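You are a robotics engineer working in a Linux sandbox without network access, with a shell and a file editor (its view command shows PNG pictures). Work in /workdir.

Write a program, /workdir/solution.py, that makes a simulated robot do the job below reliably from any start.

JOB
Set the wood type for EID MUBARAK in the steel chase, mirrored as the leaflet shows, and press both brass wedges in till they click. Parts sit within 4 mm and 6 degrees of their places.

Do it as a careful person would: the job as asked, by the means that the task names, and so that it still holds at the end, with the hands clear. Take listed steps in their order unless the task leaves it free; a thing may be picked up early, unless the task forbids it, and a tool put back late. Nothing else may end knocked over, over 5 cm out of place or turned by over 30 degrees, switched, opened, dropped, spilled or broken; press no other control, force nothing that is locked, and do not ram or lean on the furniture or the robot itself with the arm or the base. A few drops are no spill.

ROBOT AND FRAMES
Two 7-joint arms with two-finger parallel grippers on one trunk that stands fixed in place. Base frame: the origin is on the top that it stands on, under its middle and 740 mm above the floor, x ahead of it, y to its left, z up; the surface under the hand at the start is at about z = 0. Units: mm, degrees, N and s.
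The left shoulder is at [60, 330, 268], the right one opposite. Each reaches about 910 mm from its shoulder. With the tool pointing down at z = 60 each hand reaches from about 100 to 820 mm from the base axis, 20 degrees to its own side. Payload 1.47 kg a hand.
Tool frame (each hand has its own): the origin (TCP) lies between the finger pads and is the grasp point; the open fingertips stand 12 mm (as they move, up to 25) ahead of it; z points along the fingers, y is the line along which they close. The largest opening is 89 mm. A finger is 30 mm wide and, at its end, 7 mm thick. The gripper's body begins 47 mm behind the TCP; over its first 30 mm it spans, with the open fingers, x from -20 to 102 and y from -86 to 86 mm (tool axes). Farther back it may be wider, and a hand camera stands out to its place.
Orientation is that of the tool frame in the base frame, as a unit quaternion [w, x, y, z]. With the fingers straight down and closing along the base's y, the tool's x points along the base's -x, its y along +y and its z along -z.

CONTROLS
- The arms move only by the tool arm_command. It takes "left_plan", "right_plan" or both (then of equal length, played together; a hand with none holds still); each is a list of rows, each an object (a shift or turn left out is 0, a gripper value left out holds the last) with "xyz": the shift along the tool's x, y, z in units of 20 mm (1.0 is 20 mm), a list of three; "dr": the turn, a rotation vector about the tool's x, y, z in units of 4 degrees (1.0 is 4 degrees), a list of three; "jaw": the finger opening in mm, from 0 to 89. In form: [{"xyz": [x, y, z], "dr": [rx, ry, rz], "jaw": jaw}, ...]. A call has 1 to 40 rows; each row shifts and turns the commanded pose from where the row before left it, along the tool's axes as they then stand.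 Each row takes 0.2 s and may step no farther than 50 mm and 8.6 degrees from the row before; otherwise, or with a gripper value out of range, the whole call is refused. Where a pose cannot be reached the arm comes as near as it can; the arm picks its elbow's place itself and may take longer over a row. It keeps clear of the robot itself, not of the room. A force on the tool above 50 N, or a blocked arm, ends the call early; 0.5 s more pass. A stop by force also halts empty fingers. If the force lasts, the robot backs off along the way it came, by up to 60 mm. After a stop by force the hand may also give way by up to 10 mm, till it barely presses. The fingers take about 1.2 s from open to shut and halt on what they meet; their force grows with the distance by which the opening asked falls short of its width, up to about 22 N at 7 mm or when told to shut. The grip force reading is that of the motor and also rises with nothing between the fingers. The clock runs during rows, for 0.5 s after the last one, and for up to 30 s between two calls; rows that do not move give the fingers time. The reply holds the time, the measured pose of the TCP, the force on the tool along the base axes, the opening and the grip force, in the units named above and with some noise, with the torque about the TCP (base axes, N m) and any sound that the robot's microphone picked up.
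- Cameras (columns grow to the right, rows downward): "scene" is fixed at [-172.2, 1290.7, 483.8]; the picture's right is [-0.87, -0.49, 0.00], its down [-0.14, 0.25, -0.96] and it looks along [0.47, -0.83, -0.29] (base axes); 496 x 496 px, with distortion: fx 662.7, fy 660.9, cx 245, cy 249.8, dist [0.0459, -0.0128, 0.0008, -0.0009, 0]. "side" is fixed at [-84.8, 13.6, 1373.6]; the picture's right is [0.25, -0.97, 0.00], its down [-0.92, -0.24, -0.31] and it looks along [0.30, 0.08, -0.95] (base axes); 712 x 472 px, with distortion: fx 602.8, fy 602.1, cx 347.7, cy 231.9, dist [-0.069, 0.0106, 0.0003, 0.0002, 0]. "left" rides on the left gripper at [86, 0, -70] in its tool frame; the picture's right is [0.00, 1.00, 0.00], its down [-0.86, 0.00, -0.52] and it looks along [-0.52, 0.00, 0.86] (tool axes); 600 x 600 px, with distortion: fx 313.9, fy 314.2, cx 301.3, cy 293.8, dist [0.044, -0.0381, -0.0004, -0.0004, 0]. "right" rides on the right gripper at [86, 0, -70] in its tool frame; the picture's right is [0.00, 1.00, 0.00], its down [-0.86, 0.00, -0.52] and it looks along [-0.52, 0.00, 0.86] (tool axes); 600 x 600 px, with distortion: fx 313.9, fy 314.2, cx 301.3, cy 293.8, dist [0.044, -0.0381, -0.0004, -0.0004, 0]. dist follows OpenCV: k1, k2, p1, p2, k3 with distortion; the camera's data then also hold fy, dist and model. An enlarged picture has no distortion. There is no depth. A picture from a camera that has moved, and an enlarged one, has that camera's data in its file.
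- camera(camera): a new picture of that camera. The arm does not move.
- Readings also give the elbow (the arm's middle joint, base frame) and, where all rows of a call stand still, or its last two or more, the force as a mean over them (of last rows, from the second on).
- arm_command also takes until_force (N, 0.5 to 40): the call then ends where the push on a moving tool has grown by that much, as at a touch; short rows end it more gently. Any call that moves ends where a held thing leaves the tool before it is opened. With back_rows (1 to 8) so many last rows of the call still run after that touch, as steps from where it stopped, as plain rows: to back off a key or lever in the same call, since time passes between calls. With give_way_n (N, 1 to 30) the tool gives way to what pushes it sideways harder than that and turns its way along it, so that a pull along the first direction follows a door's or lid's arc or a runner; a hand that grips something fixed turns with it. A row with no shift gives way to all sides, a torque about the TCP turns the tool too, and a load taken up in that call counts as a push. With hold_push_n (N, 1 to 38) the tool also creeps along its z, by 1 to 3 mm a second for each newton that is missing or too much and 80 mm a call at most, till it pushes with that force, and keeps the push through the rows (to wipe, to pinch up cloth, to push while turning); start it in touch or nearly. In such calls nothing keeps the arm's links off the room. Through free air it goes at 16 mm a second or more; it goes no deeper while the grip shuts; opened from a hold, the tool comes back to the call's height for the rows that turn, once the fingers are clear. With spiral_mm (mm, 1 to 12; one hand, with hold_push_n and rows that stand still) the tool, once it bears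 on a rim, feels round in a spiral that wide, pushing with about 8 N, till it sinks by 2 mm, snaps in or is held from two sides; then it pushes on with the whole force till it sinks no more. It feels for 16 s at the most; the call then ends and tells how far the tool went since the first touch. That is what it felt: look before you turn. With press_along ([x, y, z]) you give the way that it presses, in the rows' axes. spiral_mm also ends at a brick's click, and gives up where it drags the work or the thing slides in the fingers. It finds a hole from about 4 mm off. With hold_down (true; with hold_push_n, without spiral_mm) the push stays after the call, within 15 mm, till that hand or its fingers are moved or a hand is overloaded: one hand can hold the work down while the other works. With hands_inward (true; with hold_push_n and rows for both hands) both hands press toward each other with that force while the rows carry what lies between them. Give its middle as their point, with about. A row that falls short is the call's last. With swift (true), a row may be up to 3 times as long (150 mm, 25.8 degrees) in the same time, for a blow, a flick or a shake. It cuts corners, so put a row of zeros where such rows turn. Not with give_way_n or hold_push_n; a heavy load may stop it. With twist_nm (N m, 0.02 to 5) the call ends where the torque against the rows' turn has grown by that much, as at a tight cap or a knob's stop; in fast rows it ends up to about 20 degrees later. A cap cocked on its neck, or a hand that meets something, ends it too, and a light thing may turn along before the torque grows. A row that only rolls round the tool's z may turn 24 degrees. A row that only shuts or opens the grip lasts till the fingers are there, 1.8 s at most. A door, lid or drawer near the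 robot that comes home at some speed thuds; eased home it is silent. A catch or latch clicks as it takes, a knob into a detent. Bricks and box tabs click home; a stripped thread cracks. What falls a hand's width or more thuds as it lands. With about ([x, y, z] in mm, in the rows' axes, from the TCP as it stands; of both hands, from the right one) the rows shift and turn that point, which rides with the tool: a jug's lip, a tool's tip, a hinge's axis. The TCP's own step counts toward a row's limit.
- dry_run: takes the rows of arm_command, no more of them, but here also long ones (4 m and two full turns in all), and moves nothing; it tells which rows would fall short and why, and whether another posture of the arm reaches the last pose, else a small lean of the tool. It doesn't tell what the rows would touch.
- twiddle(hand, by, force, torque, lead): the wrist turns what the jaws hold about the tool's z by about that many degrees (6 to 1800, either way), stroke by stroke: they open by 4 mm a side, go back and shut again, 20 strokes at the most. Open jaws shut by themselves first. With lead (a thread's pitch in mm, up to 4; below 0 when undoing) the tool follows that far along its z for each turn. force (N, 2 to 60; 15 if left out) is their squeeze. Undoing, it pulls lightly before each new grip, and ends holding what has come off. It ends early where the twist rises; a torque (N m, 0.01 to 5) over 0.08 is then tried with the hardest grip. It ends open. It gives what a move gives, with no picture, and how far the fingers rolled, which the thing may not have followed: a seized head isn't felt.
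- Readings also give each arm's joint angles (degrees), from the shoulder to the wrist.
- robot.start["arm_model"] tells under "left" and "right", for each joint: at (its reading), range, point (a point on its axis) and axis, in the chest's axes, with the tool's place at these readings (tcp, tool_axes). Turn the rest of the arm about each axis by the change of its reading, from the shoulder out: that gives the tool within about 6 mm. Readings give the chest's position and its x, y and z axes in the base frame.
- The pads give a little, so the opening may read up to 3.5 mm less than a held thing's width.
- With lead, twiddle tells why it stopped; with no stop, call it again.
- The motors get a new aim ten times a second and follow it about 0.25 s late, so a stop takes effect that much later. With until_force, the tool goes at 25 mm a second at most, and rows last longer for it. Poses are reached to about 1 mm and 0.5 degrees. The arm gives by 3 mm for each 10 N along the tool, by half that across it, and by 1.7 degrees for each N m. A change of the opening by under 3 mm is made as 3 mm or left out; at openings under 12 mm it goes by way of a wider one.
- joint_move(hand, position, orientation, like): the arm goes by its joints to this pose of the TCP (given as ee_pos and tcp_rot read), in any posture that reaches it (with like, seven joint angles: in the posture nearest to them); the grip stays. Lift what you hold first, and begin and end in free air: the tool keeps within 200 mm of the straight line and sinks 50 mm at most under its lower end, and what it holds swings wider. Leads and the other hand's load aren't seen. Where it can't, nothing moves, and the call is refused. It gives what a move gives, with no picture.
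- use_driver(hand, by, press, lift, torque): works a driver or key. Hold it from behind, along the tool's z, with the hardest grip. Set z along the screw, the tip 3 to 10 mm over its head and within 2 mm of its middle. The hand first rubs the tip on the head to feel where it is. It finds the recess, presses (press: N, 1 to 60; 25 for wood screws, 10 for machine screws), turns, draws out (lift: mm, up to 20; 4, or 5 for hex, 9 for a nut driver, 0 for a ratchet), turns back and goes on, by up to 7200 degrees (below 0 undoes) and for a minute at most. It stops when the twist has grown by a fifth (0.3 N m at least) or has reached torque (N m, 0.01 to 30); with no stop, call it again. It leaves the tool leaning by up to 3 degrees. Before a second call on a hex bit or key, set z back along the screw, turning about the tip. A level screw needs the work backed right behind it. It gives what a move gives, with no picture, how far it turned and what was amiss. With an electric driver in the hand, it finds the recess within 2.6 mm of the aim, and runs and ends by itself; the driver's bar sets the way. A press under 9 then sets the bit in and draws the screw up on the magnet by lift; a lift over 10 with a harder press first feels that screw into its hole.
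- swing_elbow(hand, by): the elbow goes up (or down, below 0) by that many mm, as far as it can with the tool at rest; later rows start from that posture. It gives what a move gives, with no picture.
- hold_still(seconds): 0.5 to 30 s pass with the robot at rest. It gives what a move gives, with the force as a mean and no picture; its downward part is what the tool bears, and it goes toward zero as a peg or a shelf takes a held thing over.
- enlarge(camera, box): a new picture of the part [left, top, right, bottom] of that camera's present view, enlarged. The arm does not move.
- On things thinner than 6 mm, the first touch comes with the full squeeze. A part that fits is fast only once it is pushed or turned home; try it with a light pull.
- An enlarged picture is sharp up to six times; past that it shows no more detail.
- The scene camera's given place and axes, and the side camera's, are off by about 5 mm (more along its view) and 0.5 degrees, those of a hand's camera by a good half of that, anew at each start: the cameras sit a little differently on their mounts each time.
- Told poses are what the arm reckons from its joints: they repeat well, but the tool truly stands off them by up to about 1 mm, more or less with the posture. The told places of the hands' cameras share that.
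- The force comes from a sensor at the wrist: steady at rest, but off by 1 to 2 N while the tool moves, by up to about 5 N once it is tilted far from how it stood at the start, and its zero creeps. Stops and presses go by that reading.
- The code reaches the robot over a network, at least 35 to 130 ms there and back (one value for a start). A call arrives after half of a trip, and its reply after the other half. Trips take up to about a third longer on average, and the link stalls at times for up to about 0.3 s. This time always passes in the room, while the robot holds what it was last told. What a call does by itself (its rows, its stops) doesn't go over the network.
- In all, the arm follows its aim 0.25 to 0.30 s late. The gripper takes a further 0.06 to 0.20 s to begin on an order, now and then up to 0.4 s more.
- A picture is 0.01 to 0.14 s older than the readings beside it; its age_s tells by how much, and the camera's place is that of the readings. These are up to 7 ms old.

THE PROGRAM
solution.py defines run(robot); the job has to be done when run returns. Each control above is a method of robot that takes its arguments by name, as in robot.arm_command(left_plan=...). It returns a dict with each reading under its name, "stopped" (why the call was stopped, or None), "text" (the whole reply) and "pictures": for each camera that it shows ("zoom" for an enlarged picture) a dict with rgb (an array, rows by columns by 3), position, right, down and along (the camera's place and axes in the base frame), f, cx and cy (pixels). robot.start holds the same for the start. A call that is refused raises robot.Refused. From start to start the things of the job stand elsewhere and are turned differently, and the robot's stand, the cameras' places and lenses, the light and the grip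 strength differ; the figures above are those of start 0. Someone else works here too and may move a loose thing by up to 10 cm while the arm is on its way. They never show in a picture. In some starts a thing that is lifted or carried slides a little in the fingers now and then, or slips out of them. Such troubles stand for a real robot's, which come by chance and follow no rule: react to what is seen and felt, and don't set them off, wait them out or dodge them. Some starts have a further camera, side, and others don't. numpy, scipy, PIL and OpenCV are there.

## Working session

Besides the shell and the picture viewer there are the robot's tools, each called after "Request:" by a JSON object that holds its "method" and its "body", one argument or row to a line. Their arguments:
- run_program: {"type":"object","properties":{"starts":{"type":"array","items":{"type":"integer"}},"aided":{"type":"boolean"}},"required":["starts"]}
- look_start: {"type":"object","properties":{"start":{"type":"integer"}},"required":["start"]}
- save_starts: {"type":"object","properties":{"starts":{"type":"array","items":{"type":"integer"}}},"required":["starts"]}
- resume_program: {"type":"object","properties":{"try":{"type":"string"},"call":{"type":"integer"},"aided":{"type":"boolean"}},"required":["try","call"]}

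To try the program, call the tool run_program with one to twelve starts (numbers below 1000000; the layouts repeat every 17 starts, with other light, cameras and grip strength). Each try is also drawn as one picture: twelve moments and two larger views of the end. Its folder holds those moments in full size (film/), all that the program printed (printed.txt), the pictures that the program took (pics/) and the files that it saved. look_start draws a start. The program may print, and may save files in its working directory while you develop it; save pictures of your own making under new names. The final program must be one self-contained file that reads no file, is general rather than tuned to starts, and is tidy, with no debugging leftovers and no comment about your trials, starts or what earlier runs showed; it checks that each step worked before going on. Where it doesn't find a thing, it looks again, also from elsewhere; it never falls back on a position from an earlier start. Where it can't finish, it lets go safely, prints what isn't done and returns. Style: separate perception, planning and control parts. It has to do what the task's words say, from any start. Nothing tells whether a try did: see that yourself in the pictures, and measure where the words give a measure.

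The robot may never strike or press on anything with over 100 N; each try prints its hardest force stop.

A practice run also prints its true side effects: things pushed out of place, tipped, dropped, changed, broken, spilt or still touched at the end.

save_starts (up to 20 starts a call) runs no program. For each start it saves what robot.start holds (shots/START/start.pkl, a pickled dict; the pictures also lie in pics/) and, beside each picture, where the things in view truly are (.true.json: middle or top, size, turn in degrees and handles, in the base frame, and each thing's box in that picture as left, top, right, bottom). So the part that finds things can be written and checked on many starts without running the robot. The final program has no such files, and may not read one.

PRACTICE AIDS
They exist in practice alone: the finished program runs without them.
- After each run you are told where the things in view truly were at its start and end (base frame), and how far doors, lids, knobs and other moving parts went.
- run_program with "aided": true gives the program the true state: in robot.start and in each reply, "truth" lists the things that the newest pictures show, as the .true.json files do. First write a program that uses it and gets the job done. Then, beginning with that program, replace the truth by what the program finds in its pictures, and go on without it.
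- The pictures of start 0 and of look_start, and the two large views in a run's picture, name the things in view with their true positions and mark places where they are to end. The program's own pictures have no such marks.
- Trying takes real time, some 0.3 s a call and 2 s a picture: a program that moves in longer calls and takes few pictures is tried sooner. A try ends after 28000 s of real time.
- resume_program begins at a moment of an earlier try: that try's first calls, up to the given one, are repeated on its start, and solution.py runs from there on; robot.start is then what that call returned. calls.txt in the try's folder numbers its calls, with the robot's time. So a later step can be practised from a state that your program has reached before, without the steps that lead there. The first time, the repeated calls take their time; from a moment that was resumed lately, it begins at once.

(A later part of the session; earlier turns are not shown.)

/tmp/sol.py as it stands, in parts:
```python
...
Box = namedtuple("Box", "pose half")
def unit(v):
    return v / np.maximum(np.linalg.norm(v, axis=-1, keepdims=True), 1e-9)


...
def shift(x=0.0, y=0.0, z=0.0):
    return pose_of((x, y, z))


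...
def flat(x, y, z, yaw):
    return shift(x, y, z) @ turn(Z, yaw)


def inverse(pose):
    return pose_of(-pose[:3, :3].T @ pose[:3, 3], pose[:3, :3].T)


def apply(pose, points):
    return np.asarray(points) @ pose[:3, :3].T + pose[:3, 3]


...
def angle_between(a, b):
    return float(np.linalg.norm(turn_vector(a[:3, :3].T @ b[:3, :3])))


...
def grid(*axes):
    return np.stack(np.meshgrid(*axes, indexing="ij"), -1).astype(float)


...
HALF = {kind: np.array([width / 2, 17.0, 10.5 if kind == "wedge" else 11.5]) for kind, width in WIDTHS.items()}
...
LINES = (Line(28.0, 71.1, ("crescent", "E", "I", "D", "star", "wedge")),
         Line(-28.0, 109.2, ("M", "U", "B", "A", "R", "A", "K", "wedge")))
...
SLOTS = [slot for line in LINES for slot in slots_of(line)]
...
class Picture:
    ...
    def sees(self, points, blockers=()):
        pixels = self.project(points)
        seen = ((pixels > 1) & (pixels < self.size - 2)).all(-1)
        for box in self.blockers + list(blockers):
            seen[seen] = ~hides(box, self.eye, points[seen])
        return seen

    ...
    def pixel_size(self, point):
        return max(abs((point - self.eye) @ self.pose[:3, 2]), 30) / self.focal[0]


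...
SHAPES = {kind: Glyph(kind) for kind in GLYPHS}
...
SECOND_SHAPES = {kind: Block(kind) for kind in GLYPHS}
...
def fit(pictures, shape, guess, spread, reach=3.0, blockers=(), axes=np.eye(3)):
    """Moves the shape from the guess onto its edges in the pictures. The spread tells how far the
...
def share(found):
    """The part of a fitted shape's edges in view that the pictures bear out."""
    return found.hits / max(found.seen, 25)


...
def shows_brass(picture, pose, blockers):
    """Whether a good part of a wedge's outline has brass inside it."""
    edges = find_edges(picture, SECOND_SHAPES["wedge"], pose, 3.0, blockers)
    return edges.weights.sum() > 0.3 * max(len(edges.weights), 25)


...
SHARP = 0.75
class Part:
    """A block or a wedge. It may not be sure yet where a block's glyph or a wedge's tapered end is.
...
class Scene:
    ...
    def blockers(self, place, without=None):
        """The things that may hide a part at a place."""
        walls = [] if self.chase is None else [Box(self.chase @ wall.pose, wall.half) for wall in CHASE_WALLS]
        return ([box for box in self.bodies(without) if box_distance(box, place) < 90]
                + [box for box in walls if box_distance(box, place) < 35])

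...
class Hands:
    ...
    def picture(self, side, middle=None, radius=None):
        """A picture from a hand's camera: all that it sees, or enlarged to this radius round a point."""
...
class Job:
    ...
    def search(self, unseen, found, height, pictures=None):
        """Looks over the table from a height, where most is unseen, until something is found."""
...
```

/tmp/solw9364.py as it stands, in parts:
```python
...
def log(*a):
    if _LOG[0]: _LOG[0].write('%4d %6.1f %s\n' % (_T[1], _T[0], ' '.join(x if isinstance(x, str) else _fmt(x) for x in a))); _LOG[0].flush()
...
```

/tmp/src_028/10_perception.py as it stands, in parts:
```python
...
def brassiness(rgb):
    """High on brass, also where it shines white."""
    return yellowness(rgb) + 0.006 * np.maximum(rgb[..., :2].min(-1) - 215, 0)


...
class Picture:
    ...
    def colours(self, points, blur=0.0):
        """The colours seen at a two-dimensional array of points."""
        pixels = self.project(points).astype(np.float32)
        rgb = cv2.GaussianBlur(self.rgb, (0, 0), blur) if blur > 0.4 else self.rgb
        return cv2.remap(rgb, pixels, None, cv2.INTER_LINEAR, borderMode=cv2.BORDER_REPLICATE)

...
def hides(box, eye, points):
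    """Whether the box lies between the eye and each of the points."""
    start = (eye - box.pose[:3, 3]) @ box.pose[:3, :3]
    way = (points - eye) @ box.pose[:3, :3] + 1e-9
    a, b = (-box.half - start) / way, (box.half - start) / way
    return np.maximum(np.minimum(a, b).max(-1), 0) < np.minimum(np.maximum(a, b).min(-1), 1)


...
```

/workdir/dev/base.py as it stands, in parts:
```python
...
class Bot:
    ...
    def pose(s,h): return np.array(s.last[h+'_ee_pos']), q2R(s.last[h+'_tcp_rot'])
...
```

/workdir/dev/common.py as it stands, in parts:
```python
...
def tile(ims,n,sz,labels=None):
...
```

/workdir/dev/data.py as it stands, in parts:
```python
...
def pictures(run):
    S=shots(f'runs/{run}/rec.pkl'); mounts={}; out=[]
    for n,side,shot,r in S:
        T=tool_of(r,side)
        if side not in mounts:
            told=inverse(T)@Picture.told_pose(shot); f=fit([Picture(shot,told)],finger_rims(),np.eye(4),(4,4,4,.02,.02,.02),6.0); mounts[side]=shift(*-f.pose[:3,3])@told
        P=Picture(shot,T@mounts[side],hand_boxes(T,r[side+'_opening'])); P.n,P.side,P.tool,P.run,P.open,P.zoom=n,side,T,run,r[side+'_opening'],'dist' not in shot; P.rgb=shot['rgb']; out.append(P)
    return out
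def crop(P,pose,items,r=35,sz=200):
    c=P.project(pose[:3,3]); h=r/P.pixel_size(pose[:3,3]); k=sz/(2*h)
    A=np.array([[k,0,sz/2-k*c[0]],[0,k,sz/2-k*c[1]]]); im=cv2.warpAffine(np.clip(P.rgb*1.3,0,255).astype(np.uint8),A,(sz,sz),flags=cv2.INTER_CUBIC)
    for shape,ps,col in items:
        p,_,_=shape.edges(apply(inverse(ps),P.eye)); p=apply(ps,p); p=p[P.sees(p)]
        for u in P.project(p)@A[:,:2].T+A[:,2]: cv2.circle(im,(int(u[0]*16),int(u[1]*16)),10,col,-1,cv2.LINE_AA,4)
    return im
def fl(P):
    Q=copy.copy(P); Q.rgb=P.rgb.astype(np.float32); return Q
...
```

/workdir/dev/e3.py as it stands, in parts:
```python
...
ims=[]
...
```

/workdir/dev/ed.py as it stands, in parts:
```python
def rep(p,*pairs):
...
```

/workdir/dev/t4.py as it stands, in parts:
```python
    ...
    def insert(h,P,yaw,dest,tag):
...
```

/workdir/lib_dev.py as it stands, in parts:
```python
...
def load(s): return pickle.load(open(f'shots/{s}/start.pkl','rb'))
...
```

```bash
cd /workdir && grep -n "^def \|^class " src/10_perception.py src/11_finding.py; sed -n '/^def fit(/,/^def [a-z_]*(.*$/p' src/10_perception.py | head -80; python3 - <<'E'
import re
s=open('/workdir/src/11_finding.py').read()+open('/workdir/src/10_perception.py').read()
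for n in ('share','merit','settle','track','wedge_fits','is_clear_cut','shows_brass','rest_on','level'):
    m=re.search(r'^def %s\(.*?(?=^def |^class |^# |\Z)'%n,s,re.S|re.M)
    if m: print(m.group(0))
E
```

```text
src/10_perception.py:7:def brightness(rgb):
src/10_perception.py:11:def yellowness(rgb):
src/10_perception.py:15:def brassiness(rgb):
src/10_perception.py:20:def warmth(rgb):
src/10_perception.py:25:def redness(rgb):
src/10_perception.py:29:def woodiness(rgb):
src/10_perception.py:33:class Picture:
src/10_perception.py:81:def hides(box, eye, points):
src/10_perception.py:91:def along_outline(outline, spacing, solid_inside=True):
src/10_perception.py:100:def along_edges(starts, ends, spacing):
src/10_perception.py:106:class Walls:
src/10_perception.py:129:def wood_of(kind):
src/10_perception.py:133:class Glyph(Walls):
src/10_perception.py:149:class Facets:
src/10_perception.py:171:class Block(Facets):
src/10_perception.py:188:class Strokes:
src/10_perception.py:199:def face_rim(kind):
src/10_perception.py:205:def finger_rims():
src/10_perception.py:234:def edges_in_view(picture, shape, pose, blockers):
src/10_perception.py:241:def contrast_of(shape, signs, before, after):
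src/10_perception.py:248:def slide(picture, shape, pose, reach, blockers):
src/10_perception.py:259:def find_edges(picture, shape, pose, reach, blockers):
src/10_perception.py:283:def fit(pictures, shape, guess, spread, reach=3.0, blockers=(), axes=np.eye(3)):
src/10_perception.py:309:def share(found):
src/10_perception.py:314:def merit(found):
src/11_finding.py:9:def agreement(picture, measure, points, values, yaws, mask=True):
src/11_finding.py:34:def best_place(scores, yaws):
src/11_finding.py:39:def leaflet_pattern(spacing):
src/11_finding.py:50:def refine_leaflet(pictures, pose):
src/11_finding.py:66:def find_leaflet(pictures):
src/11_finding.py:82:def is_chase(found):
src/11_finding.py:86:def find_chase(picture, mask, blockers=()):
src/11_finding.py:107:def find_boards(pictures, mask):
src/11_finding.py:128:def type_templates():
src/11_finding.py:148:def match_type(picture, plane, wanted, kinds=tuple(GLYPHS)):
src/11_finding.py:162:def level_grid(places, z, step):
src/11_finding.py:167:def cells_of(places):
src/11_finding.py:172:def spot_type(picture, mask):
src/11_finding.py:184:def spot_brass(picture, mask):
src/11_finding.py:199:def body(kind, pose):
src/11_finding.py:203:def lowest(kind, pose):
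src/11_finding.py:207:def level(pose, axis):
src/11_finding.py:214:def upper_axis(pose):
src/11_finding.py:219:def at_height(kind, pose, eye, floor):
src/11_finding.py:225:def settle(picture, kind, found, floors, blockers, shapes=SHAPES):
src/11_finding.py:244:def star_upright(picture, pose, blockers):
src/11_finding.py:252:def stands_alone(picture, pose):
src/11_finding.py:264:def shows_wood(picture, kind, pose, blockers):
src/11_finding.py:269:def identify_type(picture, place, blockers):
src/11_finding.py:292:def tumbled_guesses(picture, kind, places):
src/11_finding.py:313:def identify_tumbled(picture, kind, guess, floors, blockers):
src/11_finding.py:326:def bare_guesses(picture, kind, near):
src/11_finding.py:348:def like_poses(kind, pose):
src/11_finding.py:357:def track(picture, kind, pose, floors, blockers, shapes):
src/11_finding.py:369:def fit_in_hand(picture, shapes, kind, guess, tool):
src/11_finding.py:375:def hangs_upside_down(picture, pose, tool):
src/11_finding.py:381:def wedge_fits(picture, place, floors, blockers):
src/11_finding.py:394:def distinct(fits, most):
src/11_finding.py:403:def shows_brass(picture, pose, blockers):
src/11_finding.py:409:def is_clear_cut(fits):
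def fit(pictures, shape, guess, spread, reach=3.0, blockers=(), axes=np.eye(3)):
    """Moves the shape from the guess onto its edges in the pictures. The spread tells how far the
    guess may be off along and about the axes."""
    pose, stiffness = guess, np.r_[spread, GLARE_SPREAD] ** -2.0
    finest = max(0.6, 1.5 * min(picture.pixel_size(guess[:3, 3]) for picture in pictures))
    for span in [reach] * 2 + list(np.geomspace(max(reach, finest), finest, 5)[1:]) + [finest]:
        found = [find_edges(picture, shape, pose, span, blockers) for picture in pictures]
        points, normals, offsets, weights, glare = map(np.concatenate, zip(*found))
        if weights.sum() < 8:
            return Fit(guess, 0.0, len(weights), finest, 0.0, 0.0)
        rows = np.column_stack([normals @ axes, np.radians(np.cross(points - pose[:3, 3], normals) @ axes), glare])
        so_far = np.r_[(pose[:3, 3] - guess[:3, 3]) @ axes, turn_vector(pose @ inverse(guess)) @ axes, 0]
        change = np.zeros(7)
        for _ in range(3):
            trust = weights / (1 + ((offsets - rows @ change) / (0.35 * span)) ** 2) ** 2 / (0.6 * span) ** 2
            change = np.linalg.solve((rows.T * trust) @ rows + np.diag(stiffness),
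                                     (rows.T * trust) @ offsets - so_far * stiffness)
        pose = pose_of(pose[:3, 3] + axes @ change[:3], turn(axes @ change[3:6], 1)[:3, :3] @ pose[:3, :3])
    left = np.abs(offsets - rows @ change)
    hits = weights * np.exp(-(left / (0.75 * finest)) ** 4)
    grip = (normals[:, :2].T * hits) @ normals[:, :2]
    borne_out = np.linalg.solve(normals[:, :2].T @ normals[:, :2] + np.eye(2), grip + np.eye(2))
    return Fit(pose, float(hits.sum()), len(hits), float(np.mean(np.minimum(left + finest * (1 - weights), finest))),
               float(np.linalg.eigvals(borne_out).real.min()), float(np.linalg.eigvalsh(grip)[0]))


def share(found):
def share(found):
    """The part of a fitted shape's edges in view that the pictures bear out."""
    return found.hits / max(found.seen, 25)



def merit(found):
    return found.hits - 1.5 * (found.seen - found.hits) - 2 * found.error * found.seen

def settle(picture, kind, found, floors, blockers, shapes=SHAPES):
    """Of the ways in which a freely fitted part can rest, the one that the picture bears out best.
    Its error is raised where that way is an unusual one; the floors map heights to such a rise."""
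    up = upper_axis(found.pose)
    face = apply(found.pose, up * HALF[kind])
    lying = shift(*face) @ level(found.pose, up) @ shift(*-up * HALF[kind])
    ray, options = face - picture.eye, []
    for floor, doubt in floors.items():
        guess = shift(*ray * (floor - lowest(kind, lying)) / ray[2]) @ lying
        resting = fit([picture], shapes[kind], guess, LEVEL, 2.0, blockers)
        options.append(resting._replace(error=resting.error + doubt))
        if angle_between(lying, found.pose) > 5:
            guess = at_height(kind, found.pose, picture.eye, floor)
            leaning = fit([picture], shapes[kind], guess, LEANING, 1.5, blockers)
            options.append(leaning._replace(error=1.2 * leaning.error + 0.02 + 0.02 * (floor > 0) + doubt
                                            + 0.02 * max(abs(lowest(kind, leaning.pose) - floor) - 1, 0)))
    return min(options, key=lambda option: option.error)



def track(picture, kind, pose, floors, blockers, shapes):
    """The fit of a part that lies within some millimetres of a pose."""
    guesses = [pose, shift(*pose[:3, 3]) @ level(pose, upper_axis(pose))]
    guesses += [slide(picture, shapes[kind], guess, 8.0, blockers) for guess in guesses]
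    fits = [fit([picture], shapes[kind], guess, (10, 10, 4, 8, 8, 10), reach, blockers)
            for guess, reach in zip(guesses, (5.0, 5.0, 2.0, 2.0))]
    free = max(fits, key=merit)
    resting = settle(picture, kind, free, floors, blockers, shapes)
    alike = distance(resting.pose, free.pose) < 6 and angle_between(resting.pose, free.pose) < 6
    return free._replace(pose=resting.pose) if alike and share(free) > share(resting) else resting



def wedge_fits(picture, place, floors, blockers):
    """Fits of a wedge near a place, one for each way that it may rest, the best first."""
    ways = (turn(Y, -90), 360), (np.eye(4), 180), (turn(Y, 180), 180), (turn(X, 90), 360)
    outlines = [fit([picture], SECOND_SHAPES["wedge"], flat(*place, yaw) @ way, (30, 30, 5, 15, 15, 30), 6.0, blockers)
                for way, turns in ways for yaw in range(0, turns, 30)]
    guesses = [found.pose for found in distinct(outlines, 5)]
    aside = unit(np.cross(guesses[0][:3, 1], place - picture.eye))
    guesses += [shift(*offset * aside) @ guesses[0] @ turn(Y, angle)
                for offset in (0, 4, -4) for angle in (0, 90, 180, 270)]
    fits = [fit([picture], SHAPES["wedge"], guess, (30, 30, 3, 12, 12, 30), 3.0, blockers) for guess in guesses]
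    return distinct([settle(picture, "wedge", found, floors, blockers) for found in distinct(fits, 5)], 5)



def is_clear_cut(fits):
    """Whether the best fit of a wedge leaves no doubt about its tapered end."""
    best = fits[0]
    return share(best) > 0.85 and all(merit(best) - merit(other) > 0.45 * best.seen for other in fits
                                      if other.pose[:3, 2] @ best.pose[:3, 2] < 0.7)



def shows_brass(picture, pose, blockers):
    """Whether a good part of a wedge's outline has brass inside it."""
    edges = find_edges(picture, SECOND_SHAPES["wedge"], pose, 3.0, blockers)
    return edges.weights.sum() > 0.3 * max(len(edges.weights), 25)



def level(pose, axis):
    """The orientation that a pose takes when one of its axes is turned upward by the shortest way."""
    up = pose[:3, :3] @ axis
    hinge = unit(np.cross(up, Z))
    return turn(hinge, swing(hinge, up, Z)) @ pose_of(axes=pose[:3, :3])
```

```bash
cd /workdir && nproc; cat dev/data.py | head -70; grep -m3 follow_chase runs/031_start83/log.txt; sed -n 165,235p src/10_perception.py
```

```text
2
import sys; sys.path.insert(0,'/workdir/dev')
from common import *; from rec import *
def tool_of(r,side): return pose_of(r[side+'_ee_pos'],Rotation.from_quat(np.roll(r[side+'_tcp_rot'],-1)).as_matrix())
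def pictures(run):
    S=shots(f'runs/{run}/rec.pkl'); mounts={}; out=[]
    for n,side,shot,r in S:
        T=tool_of(r,side)
        if side not in mounts:
            told=inverse(T)@Picture.told_pose(shot); f=fit([Picture(shot,told)],finger_rims(),np.eye(4),(4,4,4,.02,.02,.02),6.0); mounts[side]=shift(*-f.pose[:3,3])@told
        P=Picture(shot,T@mounts[side],hand_boxes(T,r[side+'_opening'])); P.n,P.side,P.tool,P.run,P.open,P.zoom=n,side,T,run,r[side+'_opening'],'dist' not in shot; P.rgb=shot['rgb']; out.append(P)
    return out
def crop(P,pose,items,r=35,sz=200):
    c=P.project(pose[:3,3]); h=r/P.pixel_size(pose[:3,3]); k=sz/(2*h)
    A=np.array([[k,0,sz/2-k*c[0]],[0,k,sz/2-k*c[1]]]); im=cv2.warpAffine(np.clip(P.rgb*1.3,0,255).astype(np.uint8),A,(sz,sz),flags=cv2.INTER_CUBIC)
    for shape,ps,col in items:
        p,_,_=shape.edges(apply(inverse(ps),P.eye)); p=apply(ps,p); p=p[P.sees(p)]
        for u in P.project(p)@A[:,:2].T+A[:,2]: cv2.circle(im,(int(u[0]*16),int(u[1]*16)),10,col,-1,cv2.LINE_AA,4)
    return im
def fl(P):
    Q=copy.copy(P); Q.rgb=P.rgb.astype(np.float32); return Q
RUNS=[('011_start0',0,['crescent']),('011_start5',5,['crescent','E','I'])]
   0    0.0   < follow_chase pic => False [0.6s] 
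   1    0.0   < follow_chase pic => False [0.0s] 
   2    0.0   < follow_chase pic => False [0.0s] 
        starts, ends = np.swapaxes(self.ends[((facing > 0).sum(1) == 1) | creases], 0, 1)
        across = np.cross(unit(starts - eye), unit(ends - starts))
        points, tangents = along_edges(starts, ends, self.spacing / np.linalg.norm(across, axis=1).clip(0.05))
        return points, tangents, -np.sign(dot(np.cross(points - eye, tangents), points))


class Block(Facets):
    """The edges of a block's wood and the rim of its glyph. Any change of colour counts, so it also
    serves where the ink shines."""

    def __init__(self, kind):
        super().__init__(None, 0.06, 1.5, corners(wood_of(kind)))
        rims = [along_outline(outline, 1.5) for outline in GLYPHS[kind]]
        self.rim, self.tangents = map(np.concatenate, zip(*rims))
        self.rim += HALF[kind] * Z

    def edges(self, eye):
        points, tangents, _ = super().edges(eye)
        if unit(eye - self.rim[0])[2] > 0.25:
            points, tangents = np.vstack([points, self.rim]), np.vstack([tangents, self.tangents])
        return points, tangents, np.ones(len(points))


class Strokes:
    """Straight edges, with the solid on their left. Without a measure, any change of colour counts."""

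    def __init__(self, measure, step, spacing, starts, ends):
        self.measure, self.step = measure, step
        self.points, self.tangents = along_edges(np.array(starts, float), np.array(ends, float), spacing)

    def edges(self, eye):
        return self.points, self.tangents, np.ones(len(self.points))


def face_rim(kind):
    """The edges of the wooden face that a block's glyph stands on."""
    rim = np.array([(x, y, HALF[kind][2] - RELIEF) for x, y in rectangle(*HALF[kind][:2])])
    return Strokes(None, 0.05, 1.5, rim, np.roll(rim, -1, 0))


def finger_rims():
    """What a hand's camera sees of the edges of its wide open fingers, in the tool frame."""
    starts = np.array([(-14.3, 44.4, 6.1), (11.7, 44.4, 10.6), (15.2, 50.5, 10.1), (15.7, 51.4, -2.9)])
    ends = np.array([(-14.3, 44.4, -23.9), (-10.3, 44.4, 10.6), (15.2, 47, 10.1), (15.7, 51.4, 7.1)])
    return Strokes(brightness, 0.3, 1.0, np.vstack([starts, ends * (1, -1, 1)]), np.vstack([ends, starts * (1, -1, 1)]))


SHAPES = {kind: Glyph(kind) for kind in GLYPHS}
SHAPES["wedge"] = Facets(None, 0.05, 1.0, WEDGE_CORNERS)
SECOND_SHAPES = {kind: Block(kind) for kind in GLYPHS}
SECOND_SHAPES["wedge"] = Facets(brassiness, 0.2, 1.0, WEDGE_CORNERS)
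BARE_SHAPES = {kind: Facets(None, 0.06, 1.5, corners(wood_of(kind))) for kind in GLYPHS}
SHAPES["board"] = Walls(warmth, 0.1, 8, [(rectangle(*BOARD_HALF[:2]), True, [(0, 8)], 1)])
SHAPES["chase"] = Walls(warmth, 0.1, 3.5, [
    (rectangle(*CHASE_HALF[:2]), True, [(0, CHASE_TOP), (0, 0)], 1),
    (rectangle(*CHASE_BED), True, [(0, CHASE_TOP)], -1),
    *[(rectangle(line.half_length, SLOT_HALF_WIDTH, line.y), False,
       [(-CHAMFER, CHASE_TOP), (0, CHASE_TOP - CHAMFER), (0, CHASE_FLOOR)], -1) for line in LINES]])

Fit = namedtuple("Fit", "pose hits seen error weakest firmness")
Edges = namedtuple("Edges", "points normals offsets weights glare")
# How far a guess may be off along and about x, y and z.
LEVEL = (30, 30, 0.4, 0.1, 0.1, 30)
NEAR_LEVEL = (30, 30, 1.0, 0.3, 0.3, 30)
LEANING = (30, 30, 1.0, 15, 15, 30)
FREE = (30, 30, 8, 15, 15, 30)
GLARE_SPREAD = 0.3


def edges_in_view(picture, shape, pose, blockers):
    points, tangents, signs = shape.edges(apply(inverse(pose), picture.eye))
```

```bash
cd /workdir && cat > dev/inslot.py <<'E'
# collect sharp pictures of wedge slots, with the chase's pose and whether a wedge is in the slot
import sys,re,glob,pickle,os; sys.path.insert(0,'/workdir/dev')
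from data import *
out=[]
for d in sorted(glob.glob('runs/03[01]_start*')):
    run=os.path.basename(d); chase={}; state={}; st=[0,0]; line=-1; held=False; nset=0
    marks=[]
    for l in open(d+'/log.txt'):
        n=int(l.split()[0]) if l.split() and l.split()[0].isdigit() else None
        m=re.search(r'follow_chase.*=> True \[.*\] \((\S+) (\S+) (\S+) yaw (\S+)',l)
        if m: chase[n]=flat(*map(float,m.groups()))
        if '> fill slot:crescent' in l and line<0: line=0
        if '> fill slot:M' in l: line=1
        if '< fill slot:star' in l or '< fill slot:K' in l: marks.append((n,line,'empty'))
        if re.search(r'< lower wedge.*final=True.*=> True',l): marks.append((n,line,'proud'))
        if '< press' in l and '=> True' in l: marks.append((n,line,'home'))
    for P in pictures(run):
        if not P.zoom or not chase: continue
        ks=[k for k in chase if k<=P.n]
        if not ks: continue
        C=chase[max(ks)]
        for li,L in enumerate(LINES):
            s=[m[2] for m in marks if m[1]==li and m[0]<=P.n]
            if not s: continue
            slots=[x for x in SLOTS if x.line is L]; w=C@slots[-1].pose
            ray=unit(w[:3,3]-P.eye)
            if P.sees(w[None,:3,3]+8*Z)[0] and P.pixel_size(w[:3,3])<SHARP and -ray[2]>np.cos(np.radians(62)):
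                out.append((run,P.n,li,s[-1],C,P))
    print(run,len(out),flush=True)
pickle.dump(out,open('/tmp/inslot.pkl','wb'))
E
time python3 dev/inslot.py | tail -2; ls -la /tmp/inslot.pkl
```

```text
031_start88 379
031_start89 392
-rw-r--r-- 1 agent agent 331214486 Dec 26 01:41 /tmp/inslot.pkl
real	0m11.599s
user	0m10.482s
sys	0m1.288s
```

```bash
cd /workdir && cat > /tmp/t2.py <<'E'
import sys,pickle; sys.path.insert(0,'/workdir/dev')
from data import *
D=pickle.load(open('/tmp/inslot.pkl','rb'))
res={}
for i,(run,n,li,s,C,P) in enumerate(D):
    S=Scene(); S.chase=C; slots=[x for x in SLOTS if x.line is LINES[li]]
    S.parts=[Part(x.kind,C@x.pose) for x in slots[:-1]]
    g=C@slots[-1].pose; bl=S.blockers(g[:3,3])
    guess=g@shift(0.5,0,0)
    r=[]
    for shapes in (SHAPES,SECOND_SHAPES):
        f=max((fit([P],shapes['wedge'],g@shift(0.5,0,z),(1.5,1,1.5,0.5,0.7,0.7),3.0,bl,g[:3,:3]) for z in (-1,2)),key=merit)
        r.append((share(f),f.seen,shows_brass(P,f.pose,bl),apply(inverse(g),f.pose[:3,3]).round(1).tolist(),round(angle_between(g,f.pose),1)))
    res.setdefault(s,[]).append((r,run,n,i))
for s,v in res.items():
    a=np.array([[x[0][0][0],x[0][1][0],x[0][0][2]] for x in v]); print(s,len(v),np.percentile(a[:,:2],[0,2,10,25,50,75,90,98,100],axis=0).T.round(2),a[:,2].mean())
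    v.sort(key=lambda x:x[0][0][0]*(1 if s!='empty' else -1))
    for x in v[:7]: print('   ',x[1:],[(round(a,2),*b) for a,*b in x[0]])
for s,v in res.items():
    for x in sorted(v,key=lambda x:x[2]):
        if x[1]=='031_start83' and s!='empty': print(s,x[1:],[(round(a,2),*b) for a,*b in x[0]])
E
python3 /tmp/t2.py
```

```text
empty 113 [[0.36 0.42 0.53 0.65 0.73 0.83 0.88 0.96 0.98]
 [0.   0.   0.   0.   0.23 0.44 0.58 0.75 0.81]] 0.6548672566371682
    ('031_start84', 126, 302) [(0.98, 94, np.False_, [0.9, -0.2, 4.8], 0.4), (0.0, 61, np.False_, [0.5, 0.0, -1.0], 0.0)]
    ('031_start78', 130, 201) [(0.97, 62, np.True_, [0.9, -0.8, 1.6], 0.1), (0.64, 62, np.True_, [0.5, -1.0, -0.7], 0.2)]
    ('030_start67', 165, 20) [(0.96, 94, np.False_, [0.9, -0.3, 4.2], 0.1), (0.0, 61, np.False_, [0.5, 0.0, -1.0], 0.0)]
    ('031_start87', 351, 357) [(0.95, 59, np.False_, [2.9, 0.5, 2.0], 0.2), (0.0, 55, np.False_, [0.5, -0.0, 2.0], 0.0)]
    ('030_start69', 334, 63) [(0.92, 65, np.True_, [2.3, 0.3, 0.7], 0.1), (0.23, 65, np.True_, [1.3, 0.0, -1.5], 0.1)]
    ('030_start68', 162, 37) [(0.92, 59, np.True_, [3.3, -1.2, -1.6], 0.1), (0.78, 56, np.True_, [2.9, 1.0, -2.2], 0.1)]
    ('031_start81', 381, 250) [(0.9, 95, np.True_, [0.1, -0.9, 2.8], 0.1), (0.42, 60, np.True_, [0.0, -0.6, 2.8], 0.1)]
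proud 67 [[0.67 0.74 0.8  0.89 0.94 0.96 0.98 0.99 1.  ]
 [0.38 0.43 0.57 0.69 0.76 0.86 0.91 0.97 0.98]] 1.0
    ('031_start87', 391, 360) [(0.67, 106, np.True_, [0.8, 0.3, -0.0], 0.7), (0.43, 71, np.True_, [0.2, 0.1, -0.8], 0.2)]
    ('031_start82', 572, 280) [(0.73, 73, np.True_, [1.6, -0.0, -1.3], 0.3), (0.51, 73, np.True_, [0.5, 0.3, -0.3], 0.1)]
    ('030_start71', 208, 91) [(0.74, 105, np.True_, [1.4, 0.4, -0.5], 0.7), (0.75, 38, np.True_, [0.4, 0.2, -2.1], 0.0)]
    ('030_start65', 410, 14) [(0.75, 135, np.True_, [0.0, -0.1, -0.2], 0.2), (0.47, 104, np.True_, [1.0, 0.4, 2.5], 0.3)]
    ('031_start83', 292, 299) [(0.77, 92, np.True_, [0.7, 0.5, 1.2], 0.1), (0.78, 79, np.True_, [0.6, 0.6, 1.3], 0.2)]
    ('031_start83', 247, 286) [(0.77, 106, np.True_, [0.1, 0.6, 0.0], 0.4), (0.68, 73, np.True_, [-0.3, -0.2, 0.2], 0.1)]
    ('030_start76', 156, 170) [(0.8, 141, np.True_, [0.1, -0.5, 2.3], 0.3), (0.81, 73, np.True_, [-0.5, -0.5, 1.0], 0.1)]
home 212 [[0.   0.64 0.81 0.88 0.92 0.95 0.97 0.99 1.  ]
 [0.   0.38 0.57 0.72 0.82 0.9  0.94 0.96 0.98]] 0.9905660377358491
    ('030_start74', 277, 144) [(0.0, 2, np.False_, [0.5, 0.0, -1.0], 0.0), (0.0, 0, np.False_, [0.5, 0.0, -1.0], 0.0)]
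    ('031_start88', 308, 366) [(0.59, 109, np.True_, [0.7, -0.7, 0.8], 0.1), (0.77, 48, np.True_, [0.9, -0.4, 0.1], 0.1)]
    ('031_start82', 466, 270) [(0.59, 111, np.True_, [1.0, -0.5, 1.6], 0.2), (0.69, 72, np.True_, [-1.0, -0.0, 1.5], 0.2)]
    ('030_start73', 263, 133) [(0.61, 109, np.True_, [1.2, -0.5, 0.7], 0.2), (0.55, 72, np.True_, [-0.8, 0.6, -0.3], 0.1)]
    ('030_start71', 386, 96) [(0.63, 125, np.True_, [-0.2, -0.4, 0.2], 0.1), (0.52, 77, np.True_, [-0.1, -0.1, -0.6], 0.1)]
    ('031_start80', 302, 231) [(0.7, 74, np.True_, [-1.5, 0.2, -0.5], 0.1), (0.9, 53, np.True_, [1.2, -0.5, 0.6], 0.6)]
    ('031_start85', 318, 320) [(0.7, 44, np.True_, [-0.3, 0.1, -0.5], 0.0), (0.91, 34, np.True_, [1.3, -0.0, 1.7], 0.1)]
proud ('031_start83', 238, 285) [(0.85, 135, np.True_, [-0.1, 0.3, 3.6], 0.5), (0.76, 69, np.True_, [1.1, -0.3, -0.8], 0.1)]
proud ('031_start83', 247, 286) [(0.77, 106, np.True_, [0.1, 0.6, 0.0], 0.4), (0.68, 73, np.True_, [-0.3, -0.2, 0.2], 0.1)]
proud ('031_start83', 250, 287) [(0.87, 116, np.True_, [-0.5, -0.3, -0.2], 0.5), (0.91, 54, np.True_, [0.7, 0.9, 1.5], 0.4)]
proud ('031_start83', 253, 288) [(0.91, 118, np.True_, [-0.9, 0.4, 1.6], 0.2), (0.79, 98, np.True_, [-0.1, 1.1, 3.0], 0.3)]
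proud ('031_start83', 256, 289) [(0.95, 105, np.True_, [-0.6, 0.5, 2.2], 0.5), (0.7, 106, np.True_, [0.1, -0.3, 2.6], 0.3)]
proud ('031_start83', 264, 290) [(0.83, 119, np.True_, [-0.4, -0.3, 2.2], 0.4), (0.94, 64, np.True_, [0.3, 0.4, -0.1], 0.1)]
proud ('031_start83', 267, 291) [(0.89, 62, np.True_, [0.8, -0.2, 0.8], 0.4), (0.83, 47, np.True_, [0.9, -0.5, 0.2], 0.1)]
proud ('031_start83', 270, 292) [(0.97, 94, np.True_, [0.2, -0.7, -0.1], 0.2), (0.49, 78, np.True_, [-1.3, -0.3, -0.2], 0.1)]
proud ('031_start83', 273, 293) [(0.94, 100, np.True_, [0.2, -1.0, 2.9], 0.5), (0.75, 85, np.True_, [0.0, 0.3, 1.2], 0.3)]
proud ('031_start83', 276, 294) [(0.8, 116, np.True_, [0.2, 0.8, -1.0], 0.1), (0.91, 101, np.True_, [0.5, -0.2, 1.3], 0.2)]
proud ('031_start83', 279, 295) [(0.88, 116, np.True_, [0.1, 0.4, 0.9], 0.0), (0.83, 98, np.True_, [0.6, -0.7, 2.9], 0.2)]
proud ('031_start83', 282, 296) [(0.95, 101, np.True_, [-0.0, -0.9, 2.6], 0.6), (0.88, 87, np.True_, [-0.2, 1.2, -0.1], 0.3)]
proud ('031_start83', 285, 297) [(0.96, 92, np.True_, [-0.2, 0.4, 1.0], 0.3), (0.64, 78, np.True_, [-0.2, 0.3, 0.9], 0.5)]
proud ('031_start83', 289, 298) [(0.96, 59, np.True_, [0.9, 0.1, 2.1], 0.5), (0.84, 62, np.True_, [0.5, 0.9, 2.1], 0.0)]
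proud ('031_start83', 292, 299) [(0.77, 92, np.True_, [0.7, 0.5, 1.2], 0.1), (0.78, 79, np.True_, [0.6, 0.6, 1.3], 0.2)]
proud ('031_start83', 295, 300) [(0.96, 98, np.True_, [-0.0, -1.1, 2.8], 0.8), (0.8, 85, np.True_, [-0.1, 0.8, 0.3], 0.1)]
```

```bash
cd /workdir && sed -n 1,80p src/10_perception.py; sed -n '/^def spot_brass/,/^def body/p' src/11_finding.py; cat > /tmp/t3.py <<'E'
import sys,pickle; sys.path.insert(0,'/workdir/dev')
from data import *
D=pickle.load(open('/tmp/inslot.pkl','rb'))
res={}
top=grid(np.linspace(-4,4,5),np.linspace(-13,13,9),[11.5]).reshape(-1,3)
for i,(run,n,li,s,C,P) in enumerate(D):
    S=Scene(); S.chase=C; slots=[x for x in SLOTS if x.line is LINES[li]]
    S.parts=[Part(x.kind,C@x.pose) for x in slots[:-1]]
    g=C@slots[-1].pose; bl=S.blockers(g[:3,3])
    p=apply(g,top); v=P.sees(p,bl)
    if v.mean()<0.6: continue
    b=brassiness(P.sample(p[v])) if hasattr(P,'sample') else brassiness(P.colours(p[v]))
    res.setdefault(s,[]).append((np.percentile(b,20),np.median(b),run,n,i))
for s,v in res.items():
    a=np.array([x[:2] for x in v]); print(s,len(v),np.percentile(a,[0,2,10,25,50,75,90,98,100],axis=0).T.round(2))
    v.sort(key=lambda x:x[0]*(1 if s!='empty' else -1)); print([(round(x[0],2),round(x[1],2),*x[2:]) for x in v[:6]])
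E
python3 /tmp/t3.py
```

```text
# ======================================================================================
# Perception
# ======================================================================================

def brightness(rgb):
    return np.log(rgb.sum(-1) + 30)


def yellowness(rgb):
    return (rgb[..., 1] - rgb[..., 2]) / (rgb[..., 1] + rgb[..., 2] + 12)


def brassiness(rgb):
    """High on brass, also where it shines white."""
    return yellowness(rgb) + 0.006 * np.maximum(rgb[..., :2].min(-1) - 215, 0)


def warmth(rgb):
    """High on wood, nil on steel and felt."""
    return (rgb[..., 0] - rgb[..., 2]) / (rgb[..., 0] + rgb[..., 2] + 12)


def redness(rgb):
    return (rgb[..., 0] - rgb[..., 1]) / (rgb[..., 0] + rgb[..., 1] + 12)


def woodiness(rgb):
    return np.log(np.maximum(rgb[..., 0] + rgb[..., 1] - 1.3 * rgb[..., 2], 0) + 25)


class Picture:
    """A picture with its camera. The blockers are boxes that hide what lies behind them."""

    def __init__(self, data, pose=None, blockers=()):
        self.rgb = data["rgb"].astype(np.float32)
        self.pose = self.told_pose(data) if pose is None else pose
        self.focal = np.array([data["f"], data.get("fy", data["f"])])
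        self.centre = np.array([data["cx"], data["cy"]])
        self.dist = data.get("dist", np.zeros(5))
        self.size = np.array(self.rgb.shape[1::-1])
        self.blockers = list(blockers)

    @staticmethod
    def told_pose(data):
        axes = np.column_stack([data["right"], data["down"], data["along"]])
        return pose_of(data["position"], Rotation.from_matrix(axes).as_matrix())

    @property
    def eye(self):
        return self.pose[:3, 3]

    def project(self, points):
        local = (points - self.eye) @ self.pose[:3, :3]
        depth = np.maximum(local[..., 2], 1e-3)
        x, y = local[..., 0] / depth, local[..., 1] / depth
        k1, k2, p1, p2, _ = self.dist
        r2 = np.minimum(x * x + y * y, 2.0)
        k = 1 + r2 * (k1 + k2 * r2)
        bent = np.stack([x * k + 2 * p1 * x * y + p2 * r2, y * k + 2 * p2 * x * y + p1 * r2], -1)
        return np.clip(bent * self.focal + self.centre, -1e4, 1e4)

    def sees(self, points, blockers=()):
        pixels = self.project(points)
        seen = ((pixels > 1) & (pixels < self.size - 2)).all(-1)
        for box in self.blockers + list(blockers):
            seen[seen] = ~hides(box, self.eye, points[seen])
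        return seen

    def colours(self, points, blur=0.0):
        """The colours seen at a two-dimensional array of points."""
        pixels = self.project(points).astype(np.float32)
        rgb = cv2.GaussianBlur(self.rgb, (0, 0), blur) if blur > 0.4 else self.rgb
        return cv2.remap(rgb, pixels, None, cv2.INTER_LINEAR, borderMode=cv2.BORDER_REPLICATE)

    def pixel_size(self, point):
        return max(abs((point - self.eye) @ self.pose[:3, 2]), 30) / self.focal[0]


def spot_brass(picture, mask):
    """Places over the masked cells of the table that have the colour and size of a wedge."""
    level = level_grid(TABLE[mask], 11.0, 1.5)
    rgb, wanted = picture.colours(level, 0.8), mask[cells_of(level)]
    yellow = yellowness(rgb)
    brass = (yellow > np.percentile(yellow[wanted], 70) + 0.22) & (rgb[..., 1] > 0.6 * rgb[..., 0])
    brass = cv2.morphologyEx((brass & picture.sees(level)).astype(np.uint8), cv2.MORPH_OPEN, np.ones((5, 5)))
    count, labels = cv2.connectedComponents(brass)
    blobs = [labels == k for k in range(1, count)]
    return sorted(((float(yellow[blob].mean()), level[blob].mean(0)) for blob in blobs
                   if 200 < blob.sum() * 1.5 ** 2 < 2500 and wanted[blob].mean() > 0.3), key=lambda spot: -spot[0])


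# ---- Telling what a thing is and how it lies ----

def body(kind, pose):Traceback (most recent call last):
  File "/tmp/t3.py", line 12, in <module>
    b=brassiness(P.sample(p[v])) if hasattr(P,'sample') else brassiness(P.colours(p[v]))
                                                                        ~~~~~~~~~^^^^^^
  File "/tmp/sol.py", line 249, in colours
    return cv2.remap(rgb, pixels, None, cv2.INTER_LINEAR, borderMode=cv2.BORDER_REPLICATE)
           ~~~~~~~~~^^^^^^^^^^^^^^^^^^^^^^^^^^^^^^^^^^^^^^^^^^^^^^^^^^^^^^^^^^^^^^^^^^^^^^
cv2.error: OpenCV(4.12.0) /io/opencv/modules/imgproc/src/imgwarp.cpp:1821: error: (-215:Assertion failed) ((map1.type() == CV_32FC2 || map1.type() == CV_16SC2) && map2.empty()) || (map1.type() == CV_32FC1 && map2.type() == CV_32FC1) in function 'remap'
```

```bash
cd /workdir && cat > /tmp/t3.py <<'E'
import sys,pickle; sys.path.insert(0,'/workdir/dev')
from data import *
D=pickle.load(open('/tmp/inslot.pkl','rb'))
res={}; ims=[]
top=grid(np.linspace(-4,4,5),np.linspace(-13,13,9),[11.5])[:,:,0]
for i,(run,n,li,s,C,P) in enumerate(D):
    S=Scene(); S.chase=C; slots=[x for x in SLOTS if x.line is LINES[li]]
    S.parts=[Part(x.kind,C@x.pose) for x in slots[:-1]]
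    g=C@slots[-1].pose; bl=S.blockers(g[:3,3])
    p=apply(g,top); v=P.sees(p,bl)
    if v.mean()<0.6: continue
    rgb=P.colours(p)[v]
    b=brassiness(rgb); gr=rgb[:,1]/rgb[:,0]
    res.setdefault(s,[]).append((np.percentile(b,20),np.median(b),np.percentile(gr,20),np.median(gr),run,n,i))
for s,v in res.items():
    a=np.array([x[:4] for x in v]); print(s,len(v),'\n',np.percentile(a,[0,2,10,25,50,75,90,98,100],axis=0).T.round(2))
    v.sort(key=lambda x:x[0]*(1 if s!='empty' else -1)); print([(*np.round(x[:4],2).tolist(),*x[4:]) for x in v[:5]])
    for x in v[:7]:
        run,n,li,s,C,P=D[x[-1]]; g=C@[y for y in SLOTS if y.line is LINES[li]][-1].pose
        ims.append(crop(P,g@shift(z=8),[],35,180))
wr('/tmp/a.png',tile(ims,7,180,['']*len(ims)))
E
python3 /tmp/t3.py
```

```text
empty 110 
 [[ nan  nan  nan  nan  nan  nan  nan  nan  nan]
 [ nan  nan  nan  nan  nan  nan  nan  nan  nan]
 [0.61 0.62 0.64 0.67 0.71 0.79 0.83 0.97 1.  ]
 [0.65 0.67 0.69 0.71 0.76 0.87 0.97 1.02 1.03]]
[(0.89, 0.99, 0.8, 0.82, '031_start80', 352, 235), (0.83, 0.86, 0.71, 0.72, '030_start68', 156, 35), (0.83, 0.9, 0.77, 0.79, '030_start73', 139, 130), (0.83, 0.88, 0.72, 0.73, '031_start79', 183, 213), (0.81, 0.85, 0.76, 0.77, '031_start85', 145, 316)]
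proud 67 
 [[1.15 1.15 1.2  1.24 1.3  1.38 1.44 1.6  1.62]
 [1.15 1.16 1.22 1.25 1.33 1.4  1.47 1.62 1.71]
 [0.69 0.71 0.73 0.74 0.76 0.77 0.8  0.82 0.84]
 [0.69 0.72 0.74 0.75 0.76 0.78 0.8  0.83 0.85]]
[(1.15, 1.16, 0.73, 0.74, '031_start88', 200, 365), (1.15, 1.15, 0.75, 0.76, '031_start82', 579, 281), (1.15, 1.16, 0.76, 0.76, '031_start82', 572, 280), (1.17, 1.19, 0.72, 0.73, '030_start74', 365, 151), (1.19, 1.25, 0.73, 0.76, '031_start83', 279, 295)]
home 201 
 [[0.31 1.15 1.21 1.26 1.34 1.4  1.51 1.93 6.95]
 [0.43 1.18 1.23 1.28 1.36 1.44 1.58 3.01 9.15]
 [0.69 0.71 0.73 0.74 0.76 0.78 0.8  0.89 1.  ]
 [0.7  0.71 0.73 0.74 0.77 0.78 0.81 0.95 1.  ]]
[(0.31, 0.43, 1.0, 1.0, '031_start80', 355, 236), (0.39, 0.48, 0.99, 1.0, '030_start77', 374, 198), (0.98, 1.25, 0.85, 0.94, '031_start82', 413, 267), (1.15, 1.17, 0.75, 0.75, '031_start82', 504, 272), (1.15, 1.17, 0.72, 0.73, '030_start74', 373, 153)]/tmp/sol.py:186: RuntimeWarning: divide by zero encountered in divide
  return (rgb[..., 1] - rgb[..., 2]) / (rgb[..., 1] + rgb[..., 2] + 12)
/tmp/sol.py:186: RuntimeWarning: invalid value encountered in divide
  return (rgb[..., 1] - rgb[..., 2]) / (rgb[..., 1] + rgb[..., 2] + 12)
```

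View /tmp/a.png

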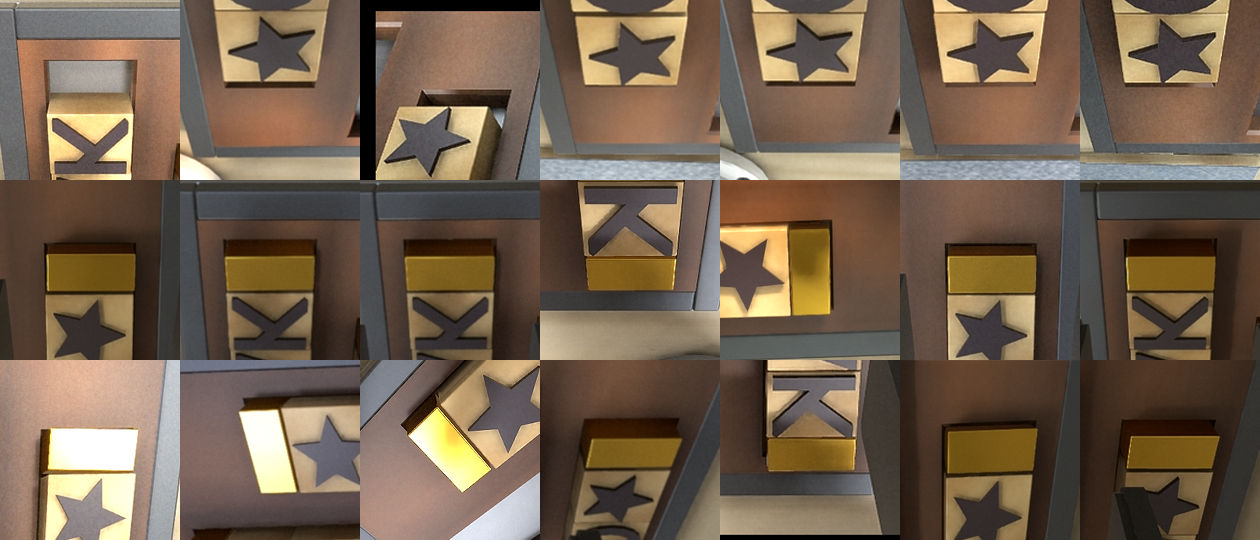

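```bash
cd /workdir && cat > /tmp/t3.py <<'E'
import sys,pickle; sys.path.insert(0,'/workdir/dev')
from data import *
D=pickle.load(open('/tmp/inslot.pkl','rb'))
res={}; ims=[]
top=grid(np.linspace(-5,5,6),np.linspace(-14,14,9),[11.5])[:,:,0]
for i,(run,n,li,s,C,P) in enumerate(D):
    P=fl(P)
    S=Scene(); S.chase=C; slots=[x for x in SLOTS if x.line is LINES[li]]
    S.parts=[Part(x.kind,C@x.pose) for x in slots[:-1]]
    g=C@slots[-1].pose; bl=S.blockers(g[:3,3])
    p=apply(g,top); v=P.sees(p,bl)
    if v.mean()<0.6: continue
    rgb=P.colours(p)[v]
    b=brassiness(rgb)
    f=max((fit([P],SECOND_SHAPES['wedge'],g@shift(0.5,0,z),(1.5,1,1.5,0.5,0.7,0.7),3.0,bl,g[:3,:3]) for z in (-1,2)),key=merit)
    e=max((fit([P],SHAPES['wedge'],g@shift(0.5,0,z),(1.5,1,1.5,0.5,0.7,0.7),3.0,bl,g[:3,:3]) for z in (-1,2)),key=merit)
    res.setdefault(s,[]).append((np.percentile(b,20),np.median(b),share(f),share(e),run,n,i))
for s,v in res.items():
    a=np.array([x[:4] for x in v]); print(s,len(v),'\n',np.percentile(a,[0,2,10,25,50,75,90,98,100],axis=0).T.round(2))
    v.sort(key=lambda x:x[0]*(1 if s!='empty' else -1)); print([(*np.round(x[:4],2).tolist(),*x[4:]) for x in v[:5]])
E
python3 /tmp/t3.py
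```

```text
empty 110 
 [[-0.04 -0.02 -0.01  0.01  0.07  0.09  0.12  0.19  0.25]
 [-0.01  0.01  0.03  0.07  0.11  0.12  0.15  0.22  0.27]
 [ 0.    0.    0.    0.    0.1   0.24  0.35  0.42  0.65]
 [ 0.14  0.25  0.42  0.62  0.74  0.84  0.9   0.97  1.  ]]
[(0.25, 0.27, 0.42, 0.65, '030_start67', 162, 19), (0.21, 0.22, 0.23, 0.77, '030_start77', 317, 190), (0.2, 0.22, 0.34, 0.82, '031_start88', 163, 363), (0.17, 0.2, 0.32, 0.68, '030_start65', 345, 9), (0.15, 0.18, 0.4, 0.69, '031_start84', 123, 301)]
proud 67 
 [[0.43 0.44 0.45 0.46 0.48 0.5  0.51 0.53 0.55]
 [0.44 0.45 0.46 0.47 0.48 0.5  0.52 0.54 0.55]
 [0.56 0.56 0.62 0.73 0.84 0.92 0.99 1.   1.  ]
 [0.5  0.64 0.8  0.93 0.97 0.99 1.   1.   1.  ]]
[(0.43, 0.45, 0.92, 1.0, '030_start71', 475, 106), (0.44, 0.44, 0.83, 0.93, '031_start84', 184, 304), (0.44, 0.45, 0.9, 0.98, '030_start77', 363, 195), (0.45, 0.45, 0.96, 0.98, '030_start72', 193, 114), (0.45, 0.46, 0.8, 0.94, '031_start86', 188, 335)]
home 200 
 [[0.24 0.38 0.44 0.46 0.48 0.49 0.51 0.53 0.54]
 [0.27 0.4  0.46 0.47 0.49 0.5  0.52 0.55 0.58]
 [0.   0.43 0.6  0.74 0.85 0.93 0.96 1.   1.  ]
 [0.59 0.64 0.84 0.9  0.94 0.97 0.99 1.   1.  ]]
[(0.24, 0.27, 0.83, 0.94, '031_start80', 355, 236), (0.25, 0.28, 0.56, 0.94, '030_start77', 374, 198), (0.27, 0.34, 0.84, 0.88, '030_start72', 239, 117), (0.36, 0.4, 0.76, 0.83, '030_start76', 213, 171), (0.38, 0.39, 0.0, 0.92, '031_start82', 530, 278)]
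```

```bash
cd /workdir && cat dev/ed.py | head -20; sed -n '/^def hides/,/^def along_outline/p' src/10_perception.py; python3 - <<'E'
import sys; sys.path.insert(0,'/workdir/dev')
from ed import rep
rep('src/11_finding.py','''def distinct(fits, most):''','''def wedge_in_slot(picture, goal, blockers):
    """The pose of a wedge that stands in its slot, or None. An empty slot has much the same edges,
    so its top has to be of brass, and nothing round it."""
    half = HALF["wedge"]
    found = max((fit([picture], SHAPES["wedge"], goal @ shift(0.5, 0, z), IN_SLOT, 3.0, blockers, goal[:3, :3])
                 for z in (-1, 2)), key=merit)
    local = grid(np.arange(-24, 25, 2), np.arange(-30, 31, 2), half[2:])[:, :, 0]
    plane = apply(found.pose, local)
    brass = (brassiness(picture.colours(plane, 1.0)) > 0.35) & picture.sees(plane, blockers)
    top = (np.abs(local) <= half - (2, 2, 0)).all(-1)
    beside = ~hides(Box(found.pose, half + 3), picture.eye, 2 * plane - picture.eye)
    return found.pose if share(found) > 0.7 and brass[top].mean() > 0.75 and brass[beside].mean() < 0.04 else None


def distinct(fits, most):''')
rep('src/10_perception.py','''FREE = (30, 30, 8, 15, 15, 30)
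''','''FREE = (30, 30, 8, 15, 15, 30)
IN_SLOT = (1.5, 1.0, 1.5, 0.5, 0.7, 0.7)
''')
E
cat > /tmp/t3.py <<'E'
import sys,pickle; sys.path.insert(0,'/workdir/dev')
from data import *
D=pickle.load(open('/tmp/inslot.pkl','rb'))
res={}; ims=[]
for i,(run,n,li,s,C,P) in enumerate(D):
    P=fl(P)
    S=Scene(); S.chase=C; slots=[x for x in SLOTS if x.line is LINES[li]]
    S.parts=[Part(x.kind,C@x.pose) for x in slots[:-1]]
    g=C@slots[-1].pose; bl=S.blockers(g[:3,3])
    p=wedge_in_slot(P,g,bl)
    ok=p is not None
    sits=ok and S.sits(Part('wedge',p),slots[-1])
    res.setdefault(s,[]).append((ok,sits))
    if (s!='empty')!=ok or ok!=sits:
        if s!='home': print(s,run,n,ok,sits, apply(inverse(g),p[:3,3]).round(1) if ok else '')
        if len(ims)<28 and (s!='home' or not ok): ims.append(crop(P,g@shift(z=8),[],35,150))
for s,v in res.items(): print(s,len(v),np.mean(v,0))
wr('/tmp/a.png',tile(ims,7,150,['']*len(ims)))
E
python3 /tmp/t3.py
```

```text
def rep(p,*pairs):
    p='/workdir/src/'+p if '/' not in p else p; s=open(p).read()
    for a,b in zip(pairs[::2],pairs[1::2]):
        if isinstance(a,tuple):
            i=s.index(a[0]); j=s.index(a[1],i+1) if a[1] else len(s); s=s[:i]+b+s[j:]
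        else:
            assert s.count(a)==1,(s.count(a),a); s=s.replace(a,b)
    open(p,'w').write(s)
def hides(box, eye, points):
    """Whether the box lies between the eye and each of the points."""
    start = (eye - box.pose[:3, 3]) @ box.pose[:3, :3]
    way = (points - eye) @ box.pose[:3, :3] + 1e-9
    a, b = (-box.half - start) / way, (box.half - start) / way
    return np.maximum(np.minimum(a, b).max(-1), 0) < np.minimum(np.maximum(a, b).min(-1), 1)


# ---- Fitting the edges of a shape to pictures ----

def along_outline(outline, spacing, solid_inside=True):
proud 031_start83 247 False False 
proud 031_start83 253 False False 
proud 031_start83 256 False False 
proud 031_start83 264 False False 
empty 113 [0. 0.]
proud 67 [0.94 0.94]
home 212 [0.85 0.85]
```

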